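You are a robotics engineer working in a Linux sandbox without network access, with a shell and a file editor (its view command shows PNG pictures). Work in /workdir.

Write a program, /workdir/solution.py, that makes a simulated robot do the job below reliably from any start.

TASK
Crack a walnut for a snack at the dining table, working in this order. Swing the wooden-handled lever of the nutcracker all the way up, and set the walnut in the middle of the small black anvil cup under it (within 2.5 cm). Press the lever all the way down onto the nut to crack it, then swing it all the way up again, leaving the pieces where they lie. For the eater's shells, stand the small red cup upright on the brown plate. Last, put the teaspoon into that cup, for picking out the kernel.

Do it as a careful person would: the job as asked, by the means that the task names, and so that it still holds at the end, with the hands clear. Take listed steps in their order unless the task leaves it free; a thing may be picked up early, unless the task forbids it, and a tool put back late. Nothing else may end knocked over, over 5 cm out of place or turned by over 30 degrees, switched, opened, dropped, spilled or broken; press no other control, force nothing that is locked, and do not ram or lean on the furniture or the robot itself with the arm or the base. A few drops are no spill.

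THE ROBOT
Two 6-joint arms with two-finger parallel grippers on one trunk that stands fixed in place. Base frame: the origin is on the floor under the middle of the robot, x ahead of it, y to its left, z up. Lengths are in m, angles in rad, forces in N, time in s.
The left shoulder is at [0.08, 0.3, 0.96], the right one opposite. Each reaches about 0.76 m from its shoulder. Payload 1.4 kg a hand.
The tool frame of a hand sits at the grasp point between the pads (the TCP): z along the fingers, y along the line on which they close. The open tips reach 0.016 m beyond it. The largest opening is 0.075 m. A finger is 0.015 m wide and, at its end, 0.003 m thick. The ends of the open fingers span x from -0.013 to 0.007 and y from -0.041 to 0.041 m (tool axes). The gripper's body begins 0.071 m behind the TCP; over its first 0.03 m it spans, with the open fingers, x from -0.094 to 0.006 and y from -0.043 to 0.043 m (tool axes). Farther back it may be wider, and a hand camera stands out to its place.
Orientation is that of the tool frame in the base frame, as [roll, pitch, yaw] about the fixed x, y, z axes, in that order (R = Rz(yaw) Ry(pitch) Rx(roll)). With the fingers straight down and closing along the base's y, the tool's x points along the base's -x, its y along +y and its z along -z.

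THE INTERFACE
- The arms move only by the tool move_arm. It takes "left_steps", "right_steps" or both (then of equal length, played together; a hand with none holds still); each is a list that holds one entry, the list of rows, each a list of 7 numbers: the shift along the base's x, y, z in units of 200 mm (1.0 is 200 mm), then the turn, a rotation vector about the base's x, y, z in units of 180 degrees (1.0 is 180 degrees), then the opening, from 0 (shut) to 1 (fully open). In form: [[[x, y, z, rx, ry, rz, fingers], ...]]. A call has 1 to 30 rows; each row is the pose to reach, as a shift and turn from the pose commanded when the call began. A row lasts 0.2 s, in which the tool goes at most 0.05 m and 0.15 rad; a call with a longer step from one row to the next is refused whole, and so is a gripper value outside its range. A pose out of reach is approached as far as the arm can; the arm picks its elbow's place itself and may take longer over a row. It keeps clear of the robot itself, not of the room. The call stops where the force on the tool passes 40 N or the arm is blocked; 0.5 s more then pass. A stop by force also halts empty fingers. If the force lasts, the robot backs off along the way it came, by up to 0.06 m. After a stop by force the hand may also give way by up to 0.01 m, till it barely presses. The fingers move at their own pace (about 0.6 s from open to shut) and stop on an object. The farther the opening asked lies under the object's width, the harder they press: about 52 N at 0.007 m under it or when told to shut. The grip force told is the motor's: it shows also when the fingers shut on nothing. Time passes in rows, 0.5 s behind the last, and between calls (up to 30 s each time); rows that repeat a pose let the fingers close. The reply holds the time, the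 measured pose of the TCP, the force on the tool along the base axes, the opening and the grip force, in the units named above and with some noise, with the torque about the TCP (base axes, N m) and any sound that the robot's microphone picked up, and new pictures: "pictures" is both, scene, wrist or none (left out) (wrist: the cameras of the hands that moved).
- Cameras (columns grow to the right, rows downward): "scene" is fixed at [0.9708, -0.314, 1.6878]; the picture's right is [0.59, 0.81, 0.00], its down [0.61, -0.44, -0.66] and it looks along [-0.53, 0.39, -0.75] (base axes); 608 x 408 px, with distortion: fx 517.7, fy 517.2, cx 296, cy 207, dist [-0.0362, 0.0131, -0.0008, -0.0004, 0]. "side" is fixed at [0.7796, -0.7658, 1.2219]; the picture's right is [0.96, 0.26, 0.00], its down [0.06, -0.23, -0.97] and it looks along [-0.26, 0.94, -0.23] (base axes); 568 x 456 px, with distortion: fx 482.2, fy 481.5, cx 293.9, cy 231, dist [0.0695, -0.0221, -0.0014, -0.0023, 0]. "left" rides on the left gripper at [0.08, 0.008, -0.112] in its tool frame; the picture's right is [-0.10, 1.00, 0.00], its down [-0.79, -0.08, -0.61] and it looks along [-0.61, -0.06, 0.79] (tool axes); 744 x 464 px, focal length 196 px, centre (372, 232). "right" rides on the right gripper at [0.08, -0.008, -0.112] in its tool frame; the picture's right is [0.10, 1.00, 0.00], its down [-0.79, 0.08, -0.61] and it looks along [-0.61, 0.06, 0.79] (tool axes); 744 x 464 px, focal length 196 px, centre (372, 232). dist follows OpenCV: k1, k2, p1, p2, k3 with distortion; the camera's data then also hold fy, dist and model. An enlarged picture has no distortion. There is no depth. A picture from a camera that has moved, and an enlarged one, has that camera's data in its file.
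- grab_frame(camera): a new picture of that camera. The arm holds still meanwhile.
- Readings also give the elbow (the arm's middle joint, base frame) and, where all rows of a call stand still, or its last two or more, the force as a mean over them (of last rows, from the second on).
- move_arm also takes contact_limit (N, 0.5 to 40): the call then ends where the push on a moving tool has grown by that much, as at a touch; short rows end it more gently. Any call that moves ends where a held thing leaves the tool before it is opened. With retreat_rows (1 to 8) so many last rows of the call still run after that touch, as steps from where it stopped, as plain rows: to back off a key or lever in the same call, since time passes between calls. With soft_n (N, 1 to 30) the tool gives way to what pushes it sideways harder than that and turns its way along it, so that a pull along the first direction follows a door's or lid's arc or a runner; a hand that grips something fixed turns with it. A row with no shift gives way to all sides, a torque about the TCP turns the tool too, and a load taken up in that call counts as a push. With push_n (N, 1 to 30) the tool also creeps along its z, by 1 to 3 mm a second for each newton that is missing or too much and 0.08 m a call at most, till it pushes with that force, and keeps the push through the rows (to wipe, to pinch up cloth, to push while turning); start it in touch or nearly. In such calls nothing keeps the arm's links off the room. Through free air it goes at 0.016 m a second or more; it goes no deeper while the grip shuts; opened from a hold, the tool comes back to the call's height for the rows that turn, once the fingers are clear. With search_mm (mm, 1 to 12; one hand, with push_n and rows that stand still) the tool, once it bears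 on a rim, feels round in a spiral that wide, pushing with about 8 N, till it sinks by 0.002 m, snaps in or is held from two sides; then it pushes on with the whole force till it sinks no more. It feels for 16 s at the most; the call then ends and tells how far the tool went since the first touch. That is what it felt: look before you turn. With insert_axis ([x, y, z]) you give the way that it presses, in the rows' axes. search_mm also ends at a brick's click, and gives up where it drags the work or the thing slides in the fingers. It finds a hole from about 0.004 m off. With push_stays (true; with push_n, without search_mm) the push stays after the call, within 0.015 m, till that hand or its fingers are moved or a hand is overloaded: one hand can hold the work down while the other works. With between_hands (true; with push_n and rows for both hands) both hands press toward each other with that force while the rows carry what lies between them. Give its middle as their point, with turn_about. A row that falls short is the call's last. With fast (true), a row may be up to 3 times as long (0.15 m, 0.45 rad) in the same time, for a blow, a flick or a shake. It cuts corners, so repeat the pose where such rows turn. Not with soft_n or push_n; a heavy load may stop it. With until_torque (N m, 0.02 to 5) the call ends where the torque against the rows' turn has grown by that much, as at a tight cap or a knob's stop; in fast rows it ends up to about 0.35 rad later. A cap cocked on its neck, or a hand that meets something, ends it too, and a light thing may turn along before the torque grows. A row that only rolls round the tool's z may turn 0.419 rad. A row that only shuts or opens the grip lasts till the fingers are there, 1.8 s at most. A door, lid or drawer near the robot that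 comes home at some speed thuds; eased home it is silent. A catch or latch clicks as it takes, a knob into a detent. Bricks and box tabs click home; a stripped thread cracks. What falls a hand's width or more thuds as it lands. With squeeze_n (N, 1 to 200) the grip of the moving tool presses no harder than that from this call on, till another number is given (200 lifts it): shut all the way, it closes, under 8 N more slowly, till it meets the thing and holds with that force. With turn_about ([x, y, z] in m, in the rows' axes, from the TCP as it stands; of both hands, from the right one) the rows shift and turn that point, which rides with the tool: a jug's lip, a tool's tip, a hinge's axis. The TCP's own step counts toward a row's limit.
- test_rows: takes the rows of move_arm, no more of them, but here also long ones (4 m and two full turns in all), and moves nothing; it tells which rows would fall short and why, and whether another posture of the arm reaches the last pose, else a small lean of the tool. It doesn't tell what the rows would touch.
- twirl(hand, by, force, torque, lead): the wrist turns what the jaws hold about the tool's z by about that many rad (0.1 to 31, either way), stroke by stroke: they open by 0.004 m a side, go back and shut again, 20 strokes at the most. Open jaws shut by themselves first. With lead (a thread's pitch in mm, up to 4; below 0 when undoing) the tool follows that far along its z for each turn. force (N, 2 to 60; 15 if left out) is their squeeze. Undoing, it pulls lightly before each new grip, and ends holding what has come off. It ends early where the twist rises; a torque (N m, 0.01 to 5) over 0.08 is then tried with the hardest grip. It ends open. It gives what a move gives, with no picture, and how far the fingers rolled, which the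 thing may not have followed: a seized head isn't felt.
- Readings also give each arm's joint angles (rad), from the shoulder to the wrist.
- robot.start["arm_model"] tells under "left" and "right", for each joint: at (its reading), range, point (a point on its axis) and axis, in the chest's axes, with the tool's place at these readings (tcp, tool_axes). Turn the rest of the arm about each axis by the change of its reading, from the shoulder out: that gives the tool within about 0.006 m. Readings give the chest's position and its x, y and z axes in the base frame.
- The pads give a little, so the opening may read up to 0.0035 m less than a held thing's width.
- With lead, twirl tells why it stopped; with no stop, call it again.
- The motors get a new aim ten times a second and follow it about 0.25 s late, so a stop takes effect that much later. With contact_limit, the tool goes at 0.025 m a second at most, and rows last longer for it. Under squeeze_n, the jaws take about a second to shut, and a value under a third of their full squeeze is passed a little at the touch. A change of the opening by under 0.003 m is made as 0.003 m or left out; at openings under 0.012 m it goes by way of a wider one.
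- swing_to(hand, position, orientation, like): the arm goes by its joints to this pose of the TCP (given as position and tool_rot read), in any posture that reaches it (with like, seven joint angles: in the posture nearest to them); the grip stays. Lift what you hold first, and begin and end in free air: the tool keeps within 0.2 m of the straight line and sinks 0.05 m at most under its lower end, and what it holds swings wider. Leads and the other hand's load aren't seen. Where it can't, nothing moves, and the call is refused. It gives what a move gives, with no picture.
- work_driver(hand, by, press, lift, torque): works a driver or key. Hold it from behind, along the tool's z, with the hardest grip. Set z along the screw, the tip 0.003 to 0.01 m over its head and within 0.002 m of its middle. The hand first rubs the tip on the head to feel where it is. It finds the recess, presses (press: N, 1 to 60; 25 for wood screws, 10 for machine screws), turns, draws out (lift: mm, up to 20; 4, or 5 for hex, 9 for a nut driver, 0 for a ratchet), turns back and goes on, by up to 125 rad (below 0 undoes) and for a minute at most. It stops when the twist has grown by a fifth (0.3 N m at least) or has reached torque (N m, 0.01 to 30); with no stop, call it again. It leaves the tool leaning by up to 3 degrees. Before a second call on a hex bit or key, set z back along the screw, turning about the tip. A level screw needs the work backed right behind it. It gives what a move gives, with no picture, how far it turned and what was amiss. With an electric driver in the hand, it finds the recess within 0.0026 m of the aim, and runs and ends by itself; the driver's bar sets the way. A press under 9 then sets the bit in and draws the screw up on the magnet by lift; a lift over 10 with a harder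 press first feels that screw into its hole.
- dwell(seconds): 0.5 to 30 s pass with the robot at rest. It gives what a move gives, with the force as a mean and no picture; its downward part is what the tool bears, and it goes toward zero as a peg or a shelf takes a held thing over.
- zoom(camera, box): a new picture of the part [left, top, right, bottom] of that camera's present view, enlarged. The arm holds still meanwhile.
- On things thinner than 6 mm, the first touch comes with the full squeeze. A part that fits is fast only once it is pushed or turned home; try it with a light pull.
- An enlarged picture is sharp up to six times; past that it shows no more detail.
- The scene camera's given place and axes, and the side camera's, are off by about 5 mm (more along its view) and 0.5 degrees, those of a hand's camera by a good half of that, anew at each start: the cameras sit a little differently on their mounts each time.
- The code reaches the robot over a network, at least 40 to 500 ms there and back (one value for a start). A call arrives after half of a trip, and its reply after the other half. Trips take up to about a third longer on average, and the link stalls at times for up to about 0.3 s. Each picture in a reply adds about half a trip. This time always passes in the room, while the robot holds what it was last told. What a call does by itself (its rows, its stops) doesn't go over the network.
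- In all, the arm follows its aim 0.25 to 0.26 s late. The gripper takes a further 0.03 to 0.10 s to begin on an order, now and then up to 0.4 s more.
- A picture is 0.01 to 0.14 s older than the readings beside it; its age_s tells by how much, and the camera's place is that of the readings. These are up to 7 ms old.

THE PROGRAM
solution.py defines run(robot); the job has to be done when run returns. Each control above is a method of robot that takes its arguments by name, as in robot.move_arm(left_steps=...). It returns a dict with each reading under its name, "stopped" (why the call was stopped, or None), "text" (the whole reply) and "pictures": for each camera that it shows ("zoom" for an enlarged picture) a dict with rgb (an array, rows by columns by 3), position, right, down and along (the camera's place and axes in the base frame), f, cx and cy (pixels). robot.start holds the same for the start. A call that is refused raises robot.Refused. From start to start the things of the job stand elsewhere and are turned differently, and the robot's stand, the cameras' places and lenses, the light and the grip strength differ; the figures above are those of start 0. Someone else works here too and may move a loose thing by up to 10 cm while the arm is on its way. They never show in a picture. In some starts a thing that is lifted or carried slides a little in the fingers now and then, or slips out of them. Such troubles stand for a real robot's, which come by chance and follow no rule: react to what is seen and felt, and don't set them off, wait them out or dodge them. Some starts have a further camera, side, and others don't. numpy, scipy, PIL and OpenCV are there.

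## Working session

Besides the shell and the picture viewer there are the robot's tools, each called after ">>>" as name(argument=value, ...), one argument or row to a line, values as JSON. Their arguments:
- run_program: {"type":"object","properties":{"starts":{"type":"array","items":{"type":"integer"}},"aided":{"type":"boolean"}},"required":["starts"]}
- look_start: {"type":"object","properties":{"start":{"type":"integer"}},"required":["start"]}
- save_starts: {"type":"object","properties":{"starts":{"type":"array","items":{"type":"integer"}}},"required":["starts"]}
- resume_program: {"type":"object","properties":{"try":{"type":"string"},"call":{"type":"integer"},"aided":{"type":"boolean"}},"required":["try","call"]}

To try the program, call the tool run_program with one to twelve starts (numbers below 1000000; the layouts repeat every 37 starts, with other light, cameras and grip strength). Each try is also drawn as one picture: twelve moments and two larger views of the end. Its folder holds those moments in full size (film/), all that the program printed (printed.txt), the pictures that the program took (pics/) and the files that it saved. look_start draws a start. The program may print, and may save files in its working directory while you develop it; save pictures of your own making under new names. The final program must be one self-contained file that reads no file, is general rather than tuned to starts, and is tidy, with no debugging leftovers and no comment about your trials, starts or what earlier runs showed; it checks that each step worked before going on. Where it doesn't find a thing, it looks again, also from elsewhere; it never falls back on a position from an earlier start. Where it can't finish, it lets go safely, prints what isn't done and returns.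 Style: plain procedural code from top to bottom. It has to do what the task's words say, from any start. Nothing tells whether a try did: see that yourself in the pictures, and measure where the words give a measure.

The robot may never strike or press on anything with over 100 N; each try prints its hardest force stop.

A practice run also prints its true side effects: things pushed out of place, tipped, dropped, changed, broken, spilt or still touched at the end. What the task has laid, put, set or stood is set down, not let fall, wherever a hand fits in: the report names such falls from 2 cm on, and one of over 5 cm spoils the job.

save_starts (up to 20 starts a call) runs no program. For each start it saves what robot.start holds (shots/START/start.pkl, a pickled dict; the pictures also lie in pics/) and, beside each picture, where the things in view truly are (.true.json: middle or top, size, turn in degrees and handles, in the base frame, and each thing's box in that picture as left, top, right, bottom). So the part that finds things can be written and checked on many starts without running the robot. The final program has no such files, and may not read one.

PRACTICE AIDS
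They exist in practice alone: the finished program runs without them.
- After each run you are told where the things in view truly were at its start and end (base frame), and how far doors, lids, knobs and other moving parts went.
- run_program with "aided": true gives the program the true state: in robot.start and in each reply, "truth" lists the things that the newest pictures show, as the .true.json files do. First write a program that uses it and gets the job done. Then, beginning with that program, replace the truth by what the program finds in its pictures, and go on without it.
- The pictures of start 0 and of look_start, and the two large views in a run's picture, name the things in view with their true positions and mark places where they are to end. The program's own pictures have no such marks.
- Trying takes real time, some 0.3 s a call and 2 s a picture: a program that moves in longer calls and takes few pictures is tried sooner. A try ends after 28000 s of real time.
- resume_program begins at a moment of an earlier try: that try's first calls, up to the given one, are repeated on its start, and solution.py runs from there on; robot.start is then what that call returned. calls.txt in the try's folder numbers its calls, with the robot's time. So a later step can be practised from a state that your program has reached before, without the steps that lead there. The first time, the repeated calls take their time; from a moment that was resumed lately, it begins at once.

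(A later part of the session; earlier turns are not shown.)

```bash
cd /workdir/dev && wc -l *.py && cat p1.py
```

```text
   65 dbg.py
   31 det.py
   28 dims.py
    9 f2.py
   38 fing.py
   21 hy.py
   21 jo.py
   10 lib.py
   35 logrobot.py
   17 mont.py
   17 ov.py
  381 p1.py
    4 p2t.py
  278 p3.py
  132 p4.py
  148 p5.py
    7 plan0.py
   13 plan1.py
   23 stiff.py
   11 t.py
   11 tab.py
   10 tr.py
  102 v0.py
   34 wr.py
   27 x1.py
   22 x2.py
   14 x3.py
 1509 total
"""Crack a walnut, stand the red cup on the plate and put the teaspoon into it.

Every thing is modelled as a few convex solids. Their outlines, fitted to the
edges in a picture, tell where the things are and, in a hand's picture, how far
that hand truly is from its reading. The same solids serve to choose grips and
ways that touch nothing. Poses are 4 x 4 matrices in the base frame.
"""
import itertools
from collections import namedtuple
from copy import copy
from operator import itemgetter
from types import SimpleNamespace

import cv2
import numpy as np
from numpy.linalg import inv, norm
from scipy.spatial import ConvexHull
from scipy.spatial.transform import Rotation

DEG = np.pi / 180
HANDS = ("left", "right")
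TABLE_Z = 0.76
WORK_AREA = np.array([[0.25, -0.5], [0.85, 0.7]])
FULL_OPEN = 0.075
STIFFNESS = (80, 80, 80, 80, 10, 10, 10)  # of the joints, N m per rad

# The nutcracker, from the middle of its board's underside.
PIVOT = (0, 0.095, 0.074)
ANVIL = (0, 0.047, 0.030)
HANDLE = (0, -0.25, 0)
LEVER_DOWN, LEVER_LEVEL, LEVER_UP = 10 * DEG, -4 * DEG, -75 * DEG
LEVER_OPENING = 0.044

WALNUT_HEIGHT = 0.0145  # of its middle, when it lies
PLATE_FLOOR = 0.007
CUP_FLOOR, CUP_HEIGHT, CUP_WALL_RADIUS = 0.007, 0.045, 0.043
SPOON_TIP = (0.07, 0, 0.005)

# How far a thing may be from where it was seen: mm along, and degrees about, its own axes.
UNITS = np.repeat([0.001, DEG], 3)
SPREADS = {name: UNITS * spread for name, spread in {
    "nutcracker": (4, 4, 0, 0, 0, 4), "lever": (0, 0, 0, 2, 0, 0), "plate": (4, 4, 0, 0, 0, 0),
    "cup": (4, 4, 0, 0, 0, 0), "spoon": (4, 4, 0, 0, 0, 5), "walnut": (4, 4, 0, 0, 0, 30)}.items()}

Solid = namedtuple("Solid", "shade corners planes")
first = itemgetter(0)


class Setback(Exception):
    """Something did not go as planned."""


# ---------------------------------------------------------------- geometry

def shift(x=0.0, y=0.0, z=0.0):
    pose = np.eye(4)
    pose[:3, 3] = x, y, z
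    return pose


def turn(x=0.0, y=0.0, z=0.0):
    """The turn by a rotation vector."""
    pose = np.eye(4)
    pose[:3, :3] = cv2.Rodrigues(np.array([x, y, z], float))[0]
    return pose


def carry(pose, points):
    """Points given in the frame of a pose, in the frame outside it."""
    return np.asarray(points) @ pose[:3, :3].T + pose[:3, 3]


def turn_between(start, end):
    return Rotation.from_matrix(end[:3, :3] @ start[:3, :3].T).as_rotvec()


def heading(pose):
    return np.arctan2(pose[1, 0], pose[0, 0])


def solid(shade, corners):
    planes = np.unique(ConvexHull(corners).equations.round(6), axis=0)
    return Solid(shade, np.asarray(corners), planes)


def lathe(profile, sides=28):
    """Corners of a body turned about z from (radius, height) pairs."""
    angles = np.arange(sides) * 2 * np.pi / sides
    return np.array([(r * np.cos(a), r * np.sin(a), z) for r, z in profile for a in angles])


def block(low, high, bevel=0.001):
    signs = np.array(list(itertools.product((-1, 1), repeat=3)))
    half = np.subtract(high, low) / 2
    return np.vstack([signs * (half - bevel * (1 - axis)) for axis in np.eye(3)]) + low + half


def bar(radius, start, end):
    """Corners of a round bar along -y."""
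    return carry(turn(x=90 * DEG), lathe([(radius, start), (radius, end)], 14))


def hand_shape(opening):
    """The fingers and the gripper's body as its own camera sees them."""
    finger = np.array([
        (0.0065, 0, 0.0145), (0.0065, 0.002, 0.0145), (-0.009, 0, 0.013),
        (0.0065, 0.006, -0.018), (-0.067, 0, -0.064), (0.0065, 0, -0.07),
        (0.0065, 0.022, -0.057), (0.0065, 0.022, -0.07)]) + (0, opening / 2, 0)
    solids = [solid("grey", piece * (1, side, 1))
              for side in (-1, 1) for piece in (finger[:6], finger[3:])]
    return solids + [solid(None, block((-0.094, -0.07, -0.11), (0.008, 0.07, -0.064))),
                     solid(None, block((-0.08, -0.04, -0.2), (-0.008, 0.04, -0.11)))]


BALL = lathe([(np.cos(a), np.sin(a)) for a in np.linspace(-1.35, 1.35, 9)], 16)
SHAPES = {
    "nutcracker": [
        solid("brown", block((-0.06, -0.125, 0), (0.06, 0.125, 0.02), 0.0025)),
        solid("black", block((-0.015, 0.08, 0.02), (0.015, 0.11, 0.078))),
        solid("black", lathe([(0.022, -0.0098), (0.022, 0.003), (0.02, 0.005)]) + ANVIL)],
    "lever": [
        solid("black", bar(0.006, 0, 0.2)),
        solid("black", lathe([(0.014, -0.011), (0.014, -0.005)], 14) + (0, -0.048, 0)),
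        solid("wood", bar(0.0113, 0.2, 0.279))],
    "plate": [solid("glaze", lathe([(0.056, 0), (0.0995, 0.021), (0.0995, 0.023)], 48))],
    "cup": [solid("red", lathe([(0.039, 0), (0.044, 0.022), (0.045, CUP_HEIGHT)]))],
    "walnut": [solid("shell", BALL * (0.019, 0.0158, 0.0155))],
    "spoon": [
        solid("steel", lathe([(0.6, 0.001), (1, 0.0062)], 20) * (0.0212, 0.014, 1) + (0.0485, 0, 0)),
        solid("steel", [(x, side * y, z - depth) for side in (-1, 1) for depth in (0, 0.002)
                        for x, y, z in ((0.028, 0.002, 0.006), (-0.07, 0.0043, 0.003))])],
}


def lever_pose(nutcracker, angle):
    return nutcracker @ shift(*PIVOT) @ turn(x=angle)


def lever_angle(things):
    return np.arctan2(things["lever"][2, 1], things["lever"][2, 2])


# ------------------------------------------------------ outlines in pictures

def make_view(picture):
    """A picture's camera, its Lab colours and their slopes."""
    lab = cv2.cvtColor(picture["rgb"].astype(np.float32) / 255, cv2.COLOR_RGB2Lab)
    pose = shift(*picture["position"])
    axes = np.column_stack([picture[axis] for axis in ("right", "down", "along")])
    pose[:3, :3] = Rotation.from_matrix(axes).as_matrix()
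    return SimpleNamespace(pose=pose, f=picture["f"], size=np.array(lab.shape[1::-1]),
                           centre=np.array([picture["cx"], picture["cy"]]) - 0.5,
                           lab=lab, slopes=colour_slopes(lab, 0.8))


def colour_slopes(lab, blur):
    smooth = cv2.GaussianBlur(lab, (0, 0), blur)
    return cv2.Sobel(smooth, -1, 1, 0) * blur / 8, cv2.Sobel(smooth, -1, 0, 1) * blur / 8


def project(view, points):
    local = carry(inv(view.pose), points)
    return local[..., :2] / np.maximum(local[..., 2:], 1e-3) * view.f + view.centre


def pixels_per_metre(view, points):
    return view.f / np.maximum(carry(inv(view.pose), points)[..., 2], 0.02)


def read_pixels(image, pixels):
    """The image at a table (rows by columns by 2) of places; zero outside it."""
    return cv2.remap(image, pixels.astype(np.float32), None, cv2.INTER_LINEAR)


def edge_strength(slope_x, slope_y, normals):
    """How much faster the colour changes along the normals than across them."""
    nx, ny = normals[..., :1], normals[..., 1:]
    along = norm(slope_x * nx + slope_y * ny, axis=-1)
    across = norm(slope_x * ny - slope_y * nx, axis=-1)
    return along, np.maximum(along - 1.5 * across, 0) / (along + 1.5)


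def ray_entry(part, eye, points):
    """Where rays enter a solid, as shares of the way to the points; inf if they miss."""
    rate = (points - eye) @ part.planes[:, :3].T + 1e-12
    share = -(part.planes[:, :3] @ eye + part.planes[:, 3]) / rate
    enter = np.where(rate < 0, share, 0).max(axis=1)
    leave = np.where(rate > 0, share, np.inf).min(axis=1)
    return np.where(enter < leave, enter, np.inf)


def silhouette(view, corners):
    """Points along a convex solid's outline, and its outward normals in the picture."""
    depth = carry(inv(view.pose), corners)[:, 2:] - 0.01
    ahead = depth[:, 0] > 0
    if not ahead.any():
        return np.zeros((0, 3)), np.zeros((0, 2))
    share = depth[ahead, None] / (depth[ahead, None] - depth[~ahead])
    cut = corners[ahead, None] * (1 - share) + corners[~ahead] * share
    corners = np.vstack([corners[ahead], cut.reshape(-1, 3)])
    pixels = project(view, corners)
    ring = cv2.convexHull(pixels.astype(np.float32), returnPoints=False)[:, 0]
    ring = np.append(ring, ring[0])
    run = np.append(0, np.cumsum(norm(np.diff(corners[ring], axis=0), axis=1)))
    step = max(0.002, 2 / pixels_per_metre(view, corners.mean(axis=0)))
    at = np.arange(step / 2, run[-1], step)
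    points = np.column_stack([np.interp(at, run, axis) for axis in corners[ring].T])
    normals = np.diff(pixels[ring], axis=0)[np.searchsorted(run, at) - 1, ::-1] * (1, -1)
    return points, normals / norm(normals, axis=1, keepdims=True)


def outline(view, name, poses, shapes):
    """The points and normals of a thing's outline that show among the other things."""
    all_points, all_normals = [], []
    for part in shapes[name]:
        if part.shade is None:
            continue
        points, normals = silhouette(view, carry(poses[name], part.corners))
        pixels = project(view, points)
        shown = np.all((pixels > 4) & (pixels < view.size - 5), axis=1)
        points, normals = points[shown], normals[shown]
        beside = points + normals @ view.pose[:3, :2].T * 2 / pixels_per_metre(view, points)[:, None]
        shown = np.ones(len(points), bool)
        for owner, pose in poses.items():
            eye, ends = carry(inv(pose), view.pose[:3, 3]), carry(inv(pose), beside)
            for other in shapes[owner]:
                if other is not part:
                    entry = ray_entry(other, eye, ends)
                    shown &= np.isinf(entry) if other.shade == part.shade else entry > 1 - 5 / view.f
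        all_points.append(points[shown])
        all_normals.append(normals[shown])
    return np.vstack(all_points), np.vstack(all_normals)


def nearest_edges(view, points, normals, window):
    """For each outline point: pixels to the likeliest edge along its normal, and a weight."""
    steps = np.linspace(-1, 1, 33) * (window[:, None] + 1)
    pixels = project(view, points)[:, None] + steps[..., None] * normals[:, None]
    slopes = [read_pixels(slope, pixels) for slope in view.slopes]
    along, clarity = edge_strength(*slopes, normals[:, None])
    peak = (along >= np.roll(along, 1, axis=1)) & (along > np.roll(along, -1, axis=1))
    peak[:, [0, -1]] = False
    merit = peak * clarity * along ** 0.3 * np.exp(-0.6 * (steps / window[:, None]) ** 2)
    best = np.arange(len(points)), merit.argmax(axis=1)
    return steps[best], np.clip(4 * clarity[best] - 0.6, 0, 1) * peak[best]


def fit(view, poses, spreads, windows=(5, 3, 2), shapes=SHAPES, riders=()):
    """Moves things, each within its spread along and about its own axes, onto their edges.

    With riders, the first of them carries the camera and the others with it.
    Changes poses and view in place. Gives, for each thing, the share of its
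    shown outline that lies on an edge, and the number of points shown.
    """
    names = list(spreads)
    spread = np.concatenate([spreads[name] for name in names]) + 1e-7
    moved = np.zeros(len(spread))
    for window in windows:
        rows, support = [], {}
        for name in poses:
            points, normals = outline(view, name, poses, shapes)
            support[name] = 0.0, 0
            if name in riders[:1] or not len(points):
                continue
            scale = pixels_per_metre(view, points)
            unit = np.maximum(1, 0.0008 * scale)
            gap, weight = nearest_edges(view, points, normals, window * unit)
            support[name] = np.mean(weight * (abs(gap) < 1.3 * unit)), len(points)
            off_axis = np.sum(normals * (project(view, points) - view.centre), axis=1) / view.f
            push = np.column_stack([normals, -off_axis]) @ view.pose[:3, :3].T * (scale / unit)[:, None]
            slope = np.zeros((len(points), len(names), 6))
            for index, mover in enumerate(names):
                sign = (mover == name) - (mover in riders[:1] and name not in riders)
                local = sign * push @ poses[mover][:3, :3]
                slope[:, index] = np.hstack([local, np.cross(carry(inv(poses[mover]), points), local)])
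            rows.append((slope.reshape(len(points), -1), gap / unit, weight))
        if not rows:
            break
        slope, gap, weight = (np.concatenate(column) for column in zip(*rows))
        step = np.zeros(len(spread))
        for tolerance in np.geomspace(window, 1, 6):
            trusted = slope.T * weight / (1 + ((slope @ step - gap) / tolerance) ** 2) ** 2 / 4
            step = np.linalg.solve(trusted @ slope + np.diag(spread ** -2),
                                   trusted @ gap - moved / spread ** 2)
        moved += step
        for name, change in zip(names, step.reshape(-1, 6)):
            motion = poses[name] @ shift(*change[:3]) @ turn(*change[3:]) @ inv(poses[name])
            move_along(view, poses, motion, riders if name in riders[:1] else [name], name in riders[:1])
    return support


def move_along(view, poses, motion, names, with_camera):
    for name in names:
        poses[name] = motion @ poses[name]
    if with_camera:
        view.pose = motion @ view.pose


def edge_maps(view, reach):
    """For twelve directions, how clear an edge lies within reach of each pixel."""
    slopes = colour_slopes(view.lab, max(0.8, reach / 3))
    spot = cv2.getStructuringElement(cv2.MORPH_ELLIPSE, (2 * int(reach + 0.6) + 1,) * 2)
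    edges = np.array([cv2.dilate(edge_strength(*slopes, np.float32([np.cos(a), np.sin(a)]))[1], spot)
                      for a in np.arange(12) * 15 * DEG])
    edges[:, [0, -1]] = edges[:, :, [0, -1]] = 0
    return edges


def edge_scores(view, edges, points, normals, motions):
    """How well an outline lies on edges after each of many motions."""
    few = np.linspace(0, len(points) - 1, 64).astype(int)
    lanes = np.round(np.arctan2(normals[few, 1], normals[few, 0]) / (15 * DEG)).astype(int) % 12
    pixels = project(view, points[few] @ motions[:, :3, :3].transpose(0, 2, 1) + motions[:, None, :3, 3])
    pixels = np.clip(pixels + 0.5, 0, view.size - 1).astype(int)
    return edges[lanes, pixels[..., 1], pixels[..., 0]].mean(axis=1)


def align(view, poses, mover, spread, shapes=SHAPES, riders=()):
    """Fits one thing that may be far off, from the best of many first guesses within its spread."""
    with_camera = mover in riders[:1]
    watched = [name for name in poses if name not in riders] if with_camera else [mover]
    points, normals = map(np.vstack, zip(*[outline(view, name, poses, shapes) for name in watched]))
    if not len(points):
        return
    draws = np.random.default_rng(0).normal(size=(15000, 6)) * np.sign(spread)
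    draws[0] = 0
    motions = np.tile(np.eye(4), (len(draws), 1, 1))
    motions[:, :3, 3] = (draws * spread)[:, :3]
    motions[:, :3, :3] = Rotation.from_rotvec((draws * spread)[:, 3:]).as_matrix()
    motions = poses[mover] @ motions @ inv(poses[mover])
    scores = edge_scores(view, edge_maps(view, 3), points, normals, motions)
    trials = []
    for index in [0, *np.argsort(-scores)[:6]]:
        trial_view, trial = copy(view), dict(poses)
        motion = inv(motions[index]) if with_camera else motions[index]
        move_along(trial_view, trial, motion, riders if with_camera else [mover], with_camera)
        support = fit(trial_view, trial, {mover: spread}, (7, 4, 3, 2), shapes, riders)
        shares, counts = np.transpose([support[name] for name in watched])
        merit = shares @ counts / max(counts.sum(), 0.8 * len(points)) - 0.01 * norm(draws[index])
        trials.append((merit, trial_view.pose, trial))
    _, view.pose, best = max(trials, key=first)
    poses.update(best)


def likely_poses(view, name, others, area, height, count):
    """The best places and headings in an area for a thing lying at a height, by its edges."""
    middle = np.append(area.mean(axis=0), height)
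    pitch = 0.008 if name in ("nutcracker", "plate") else 0.004
    edges = edge_maps(view, 0.6 * pitch * pixels_per_metre(view, middle))
    grid = np.mgrid[area[0, 0]:area[1, 0]:pitch, area[0, 1]:area[1, 1]:pitch].reshape(2, -1).T
    grid = np.column_stack([grid, np.full(len(grid), height)])
    pixels = project(view, grid)
    free = np.all((pixels > 0) & (pixels < view.size), axis=1)
    for owner, pose in others.items():
        for part in SHAPES[owner]:
            free &= ray_entry(part, carry(inv(pose), view.pose[:3, 3]), carry(inv(pose), grid)) > 1
    motions, found = np.tile(np.eye(4), (free.sum(), 1, 1)), []
    motions[:, :3, 3] = grid[free] - middle
    yaw_step = {"nutcracker": 5, "spoon": 5, "walnut": 45}.get(name, 360)
    for yaw in np.arange(0, 360, yaw_step) * DEG:
        pose = shift(*middle) @ turn(z=yaw)
        points, normals = outline(view, name, {name: pose}, SHAPES)
        if len(points):
            scores = edge_scores(view, edges, points, normals, motions)
            found += [(scores[i], motions[i] @ pose) for i in np.argsort(-scores)[:60]]
    kept = []
    for _, pose in sorted(found, key=first, reverse=True):
        if len(kept) < count and not any(
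                norm(pose[:3, 3] - other[:3, 3]) < 0.02
                and (yaw_step > 5 or pose[:3, 0] @ other[:3, 0] > 0) for other in kept):
            kept.append(pose)
    return kept


def colours(view, name, pose):
    """Lab colours inside and around the outline of a thing's main solid."""
    corners = carry(pose, SHAPES[name][0].corners)
    points, middle = silhouette(view, corners)[0], corners.mean(axis=0)
    rings = np.array([middle + (points - middle) * size for size in (0.3, 0.55, 0.8, 1.5)])
    lab = read_pixels(view.lab, project(view, rings))
    return lab[:3].reshape(-1, 3), lab[3]
```

```bash
cd /workdir/dev && cat p3.py
```

```text
# ------------------------------------------------------------------ the arms

def tool_turn(yaw, tilt, lean=0.0):
    """Fingers down and headed at yaw, tilted ahead about the closing line, leaning left."""
    return turn(z=yaw) @ turn(x=lean) @ turn(y=np.pi - tilt)


def read_pose(job, hand):
    pose = shift(*job.reading[hand.name + "_position"])
    pose[:3, :3] = Rotation.from_euler("xyz", job.reading[hand.name + "_tool_rot"]).as_matrix()
    return pose


def nudged(pose, change):
    """A pose shifted along, and turned on the spot about, the base's axes."""
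    return shift(*pose[:3, 3] + change[:3]) @ turn(*change[3:]) @ shift(*-pose[:3, 3]) @ pose


def difference(start, end):
    return np.append(end[:3, 3] - start[:3, 3], turn_between(start, end))


def raised(pose, height):
    return shift(z=height) @ pose


def backed_off(pose, distance):
    return pose @ shift(z=-distance)


def true_pose(job, hand):
    return nudged(read_pose(job, hand), hand.error)


def width(job, hand):
    return job.reading[hand.name + "_gripper_width"]


def posture(hand, pose):
    """Azimuth, pitch, swivel and roll for a tool pose, and the angle to spare in the joints."""
    wrist = carry(pose, (-0.044, 0, -0.166)) - (0.06, 0.3 * hand.side, 0.96)
    azimuth = np.arctan2(wrist[1], wrist[0])
    local = turn(z=-azimuth) @ pose
    pitch, swivel = np.arctan2(local[0, 2], -local[2, 2]), np.arcsin(local[1, 2])
    roll = np.arctan2(-local[1, 0], local[1, 1])
    out = norm(wrist[:2]) - 0.02 - 0.074 * np.sin(pitch)
    up = wrist[2] + 0.074 * np.cos(pitch)
    stretch = np.hypot(out, up) / 0.516
    forearm = np.arctan2(out, up) + np.arccos(min(stretch, 1))
    spare = min(6 * (0.985 - stretch), stretch - 0.25, 1.5 - abs(2.9 - pitch - forearm),
                1.3 - abs(swivel), 2.0 - abs(roll))
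    return np.array([azimuth, pitch, swivel, roll]), spare


def joints_spare(hand, poses):
    return min(posture(hand, nudged(pose, -hand.error))[1] for pose in poses)


def line(hand, start, end, step):
    """Poses along a straight line, turning the way that the wrist's joints can."""
    before, after = posture(hand, start)[0], posture(hand, end)[0]
    way = end[:3, 3] - start[:3, 3]
    count = 1 + int(max(norm(way) / step, abs(after - before).sum() / 0.14))
    poses = []
    for share in np.linspace(0, 1, count + 1)[1:]:
        azimuth, pitch, swivel, roll = before + share * (after - before)
        poses.append(shift(*start[:3, 3] + share * way) @ turn(z=azimuth) @ turn(y=-pitch)
                     @ turn(x=swivel) @ turn(z=roll) @ turn(y=np.pi))
    return poses


def send(job, hand, aims, **options):
    """Commands poses, as the arm reads them, one a row."""
    for index in range(0, len(aims), 30):
        part = aims[index:index + 30]
        rows = [[*(difference(hand.aim, aim) / np.repeat([0.2, np.pi], 3)).tolist(),
                 float(min(hand.opening / FULL_OPEN, 1))] for aim in part]
        job.reading = job.robot.move_arm(**{hand.name + "_steps": [rows]}, **options)
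        stopped = job.reading["stopped"]
        hand.aim = read_pose(job, hand) if stopped else part[-1]
        dbg_reply(job, hand)  #D
        if hand.held:
            job.things[hand.held] = true_pose(job, hand) @ hand.grip
            if width(job, hand) < HANDLING[hand.held].thinnest:
                stopped, hand.held = "the %s slipped out" % hand.held, None
        if stopped:
            raise Setback(stopped)


def move(job, hand, stations, step=0.01):
    """Takes the hand through true poses on straight lines."""
    aims = [hand.aim]
    for station in stations:
        aims += line(hand, aims[-1], nudged(station, -hand.error), step)
    send(job, hand, aims[1:])


def settle(job, hand, goal, tolerance=0.0015):
    """Moves to a pose close by and makes up for the friction that halts the arm short of it."""
    move(job, hand, [goal])
    for gain in (0.9, 1, 1.3, 1.5, 1.5):
        missing = difference(true_pose(job, hand), goal)
        dbg('  settle', missing[:3] * 1e3, missing[3:] / DEG, level=2)  #D
        if not tolerance < norm(missing[:3]) < 0.025 or norm(missing[3:]) > 0.09:
            break
        send(job, hand, [nudged(hand.aim, gain * missing)] * 2)
    dbg('  settled', difference(true_pose(job, hand), goal)[:3] * 1e3, job.reading[hand.name + '_wrist_force'])  #D
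    if norm(difference(true_pose(job, hand), goal)[:3]) > 0.009:
        raise Setback("the %s hand met something on its way" % hand.name)


def set_fingers(job, hand, opening, squeeze=200):
    hand.opening = opening
    send(job, hand, [hand.aim] * 3, squeeze_n=squeeze)
    dbg('fingers', opening, width(job, hand) * 1e3, job.reading[hand.name + '_finger_force'])  #D


def press_down(job, hand, force):
    """Aims each soft joint so far beyond its place that the hand pushes straight down."""
    model, pose = job.robot.start["arm_model"][hand.name], read_pose(job, hand)
    actual = aimed = shift(*job.reading["chest position"])
    for angle, at, point, axis, stiffness in zip(job.reading[hand.name + "_joint angles"], model["at"],
                                                 np.array(model["point"]), np.array(model["axis"]), STIFFNESS):
        torque = np.cross(pose[:3, 3] - carry(actual, point), (0, 0, -force)) @ actual[:3, :3] @ axis
        actual = actual @ shift(*point) @ turn(*axis * (angle - at)) @ shift(*-point)
        aimed = aimed @ shift(*point) @ turn(*axis * (angle - at + torque / stiffness)) @ shift(*-point)
    aims = line(hand, hand.aim, aimed @ inv(actual) @ pose, 0.008)
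    send(job, hand, aims + aims[-1:] * 2)


# ------------------------------------------------------------ free ways

def hand_balls(opening):
    """Balls (x, y, z, radius) in the tool's frame that cover the hand, its camera and wrist."""
    ribs = np.array([
        (0.005, 0.0015, 0.014, 0.002), (0.003, 0.003, -0.018, 0.003), (-0.004, 0.011, -0.061, 0.011),
        (-0.04, 0.009, -0.063, 0.009), (-0.085, 0.009, -0.066, 0.011), (-0.056, 0.005, -0.047, 0.006),
        (-0.03, 0.003, -0.018, 0.003), (-0.009, 0.0015, 0.013, 0.002), (-0.012, 0.004, -0.024, 0.004),
        (-0.03, 0.009, -0.056, 0.009)]) + (0, opening / 2, 0, 0)
    finger = np.linspace(ribs[:-1], ribs[1:], 3, endpoint=False).reshape(-1, 4)
    body = [(x, y, -0.082, 0.012)
            for x in (-0.076, -0.052, -0.028, -0.004) for y in (-0.034, -0.011, 0.011, 0.034)]
    behind = [(-0.044, 0, -0.12, 0.035), (-0.044, 0, -0.175, 0.06), (-0.044, 0, -0.24, 0.055),
              (0.086, 0, -0.12, 0.018), (0.045, 0, -0.125, 0.012)]
    return np.vstack([finger, finger * (1, -1, 1, 1), body, behind])


def held_balls(name, grip):
    corners = np.vstack([part.corners for part in SHAPES[name]])[::3]
    return np.column_stack([carry(grip, corners), np.zeros(len(corners))])


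def clearance(things, poses, balls, skip=()):
    """The least gap between balls riding on any of these poses and the table or a thing."""
    centres = np.vstack([carry(pose, balls[:, :3]) for pose in poses])
    radii = np.tile(balls[:, 3], len(poses))
    least = 0.05 if "table" in skip else min(0.05, np.min(centres[:, 2] - radii) - TABLE_Z)
    for name, pose in things.items():
        if name in skip:
            continue
        local = carry(inv(pose), centres)
        for part in SHAPES[name]:
            to_box = norm(local - local.clip(part.corners.min(axis=0), part.corners.max(axis=0)), axis=1)
            near = to_box - radii < least
            if near.any():
                to_planes = (local[near] @ part.planes[:, :3].T + part.planes[:, 3]).max(axis=1)
                least = min(least, np.min(np.maximum(to_planes, to_box[near]) - radii[near]))
    return least


def travel(job, hand, goal, skip=()):
    """Goes to a pose by the lowest and shortest way that keeps clear of everything."""
    start = true_pose(job, hand)
    things = {name: pose for name, pose in job.things.items() if name != hand.held}
    bodies = [(hand_balls(max(hand.opening, width(job, hand))), 0.025)]
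    if hand.held:
        bodies.append((held_balls(hand.held, hand.grip), 0.012))
    wanted = [min(gap, clearance(things, [start, goal], balls, skip) - 0.002) for balls, gap in bodies]
    top = max(start[2, 3], goal[2, 3])
    ways = [[goal]]
    for back, rise in itertools.product((0, 0.06, 0.12, 0.2), (0, 0.02, 0.05, 0.1)):
        above = [shift(z=top + rise - pose[2, 3]) @ pose for pose in (start, goal)]
        limit = max(start[0, 3], goal[0, 3]) - back
        drawn = [shift(x=min(0, limit - pose[0, 3])) @ pose for pose in above]
        ways += [[above[0], *drawn, above[1], goal], [*drawn, goal]]
    best, best_way = -np.inf, None
    for way in ways:
        poses = sum((line(hand, a, b, 0.012) for a, b in zip([start] + way, way)), [])
        if joints_spare(hand, poses) < min(0, joints_spare(hand, [start, goal])) - 0.05:
            continue
        spare = min(clearance(things, poses, balls, skip) - gap for (balls, _), gap in zip(bodies, wanted))
        if spare > best:
            best, best_way = spare, way
        if best >= 0:
            break
    dbg('travel', hand.name, goal[:3, 3] * 1e3, 'way', [w is best_way for w in ways].index(True) if best_way else None, best * 1e3)  #D
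    if best < -0.012:
        raise Setback("the %s hand has no free way" % hand.name)
    move(job, hand, best_way, 0.012 if hand.held else 0.028)


def park(job, hand):
    """Takes a hand out of the cameras' way; with a load, back over the place that this came from."""
    goal = shift(0.2, 0.4 * hand.side, 0.97) @ tool_turn(35 * DEG * hand.side, 0)
    if hand.held:
        goal = raised(hand.taken_from @ inv(hand.grip), 0.03)
    if norm(difference(true_pose(job, hand), goal)) > 0.1:
        travel(job, hand, goal)


# ------------------------------------------------------- looking from a hand

def hand_view(job, hand, picture):
    """The view of a hand's camera, placed where that camera is believed to be."""
    view = make_view(picture)
    view.pose = true_pose(job, hand) @ hand.mount_error @ inv(read_pose(job, hand)) @ view.pose
    return view


def measure_mount(job, hand):
    """Finds how the camera sits on the hand from the outline of the open fingers."""
    picture = job.robot.zoom(camera=hand.name, box=[222, 170, 522, 357])["pictures"]["zoom"]
    pose = true_pose(job, hand)
    poses = {"hand": pose}
    support = fit(hand_view(job, hand, picture), poses, {"hand": [0.004] * 3 + [0] * 3},
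                  (8, 6, 4, 2, 2), {"hand": hand_shape(width(job, hand))})
    dbg('mount', hand.name, (inv(poses["hand"]) @ pose)[:3, 3] * 1e3, support)  #D
    if support["hand"][0] > 0.5:
        hand.mount_error = inv(poses["hand"]) @ pose @ hand.mount_error
        hand.mount_known = True


def look(job, hand, target):
    """Measures the hand's true pose, its load and the things round it in a picture from that hand."""
    if not hand.mount_known and width(job, hand) > 0.07:
        measure_mount(job, hand)
    view = hand_view(job, hand, job.robot.grab_frame(camera=hand.name)["pictures"][hand.name])
    poses = {name: pose for name, pose in job.things.items() if name != hand.held}
    spreads = {name: SPREADS[name] for name in poses if name != "nutcracker"}
    spreads["hand"] = np.repeat([0.006, 1.5 * DEG] if hand.error.any() else [0.013, 3 * DEG], 3)
    poses["hand"] = true_pose(job, hand)
    shapes = {**SHAPES, "hand": hand_shape(width(job, hand))}
    riders = ["hand"]
    dbg_state(job, hand, view, poses, target)  #D
    if hand.held:
        riders.append("load")
        poses["load"] = shift(*poses["hand"][:3, 3] - view.pose[:3, 3]) @ view.pose
        seat = inv(poses["load"]) @ poses["hand"] @ hand.grip
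        shapes["load"] = [solid(part.shade, carry(seat, part.corners)) for part in SHAPES[hand.held]]
        spreads["load"] = HANDLING[hand.held].play * UNITS
        align(view, poses, "load", spreads["load"], shapes, riders)
    align(view, poses, "hand", spreads["hand"], shapes, riders)
    if target not in ("nutcracker", "lever"):
        align(view, poses, target, 2 * spreads[target], shapes, riders)
    support = fit(view, poses, spreads, (5, 3, 2, 2), shapes, riders)
    error = difference(read_pose(job, hand), poses["hand"])
    dbg('look', hand.name, error[:3] * 1e3, error[3:] / DEG, support)  #D
    dbg_view(job, view, poses, shapes)  #D
    seen = [name for name, (share, count) in support.items() if share > 0.42 and count > 12]
    if target not in seen:
        raise Setback("the %s is not where it was seen before" % target)
    hand.error = error
    job.things.update({name: poses[name] for name in seen if name not in riders})
    if "load" in seen:
        dbg('  regrip', difference(hand.grip, inv(poses["hand"]) @ poses["load"] @ seat) * np.repeat([1e3, 1 / DEG], 3))  #D
        hand.grip = inv(poses["hand"]) @ poses["load"] @ seat


def new_job(robot):
    job = SimpleNamespace(robot=robot, reading=robot.start, things={}, hands=[])
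    for name, side in zip(HANDS, (1, -1)):
        hand = SimpleNamespace(name=name, side=side, error=np.zeros(6), mount_error=np.eye(4),
                               mount_known=False, opening=FULL_OPEN, held=None, grip=None, taken_from=None)
        hand.aim = read_pose(job, hand)
        job.hands.append(hand)
    return job
```

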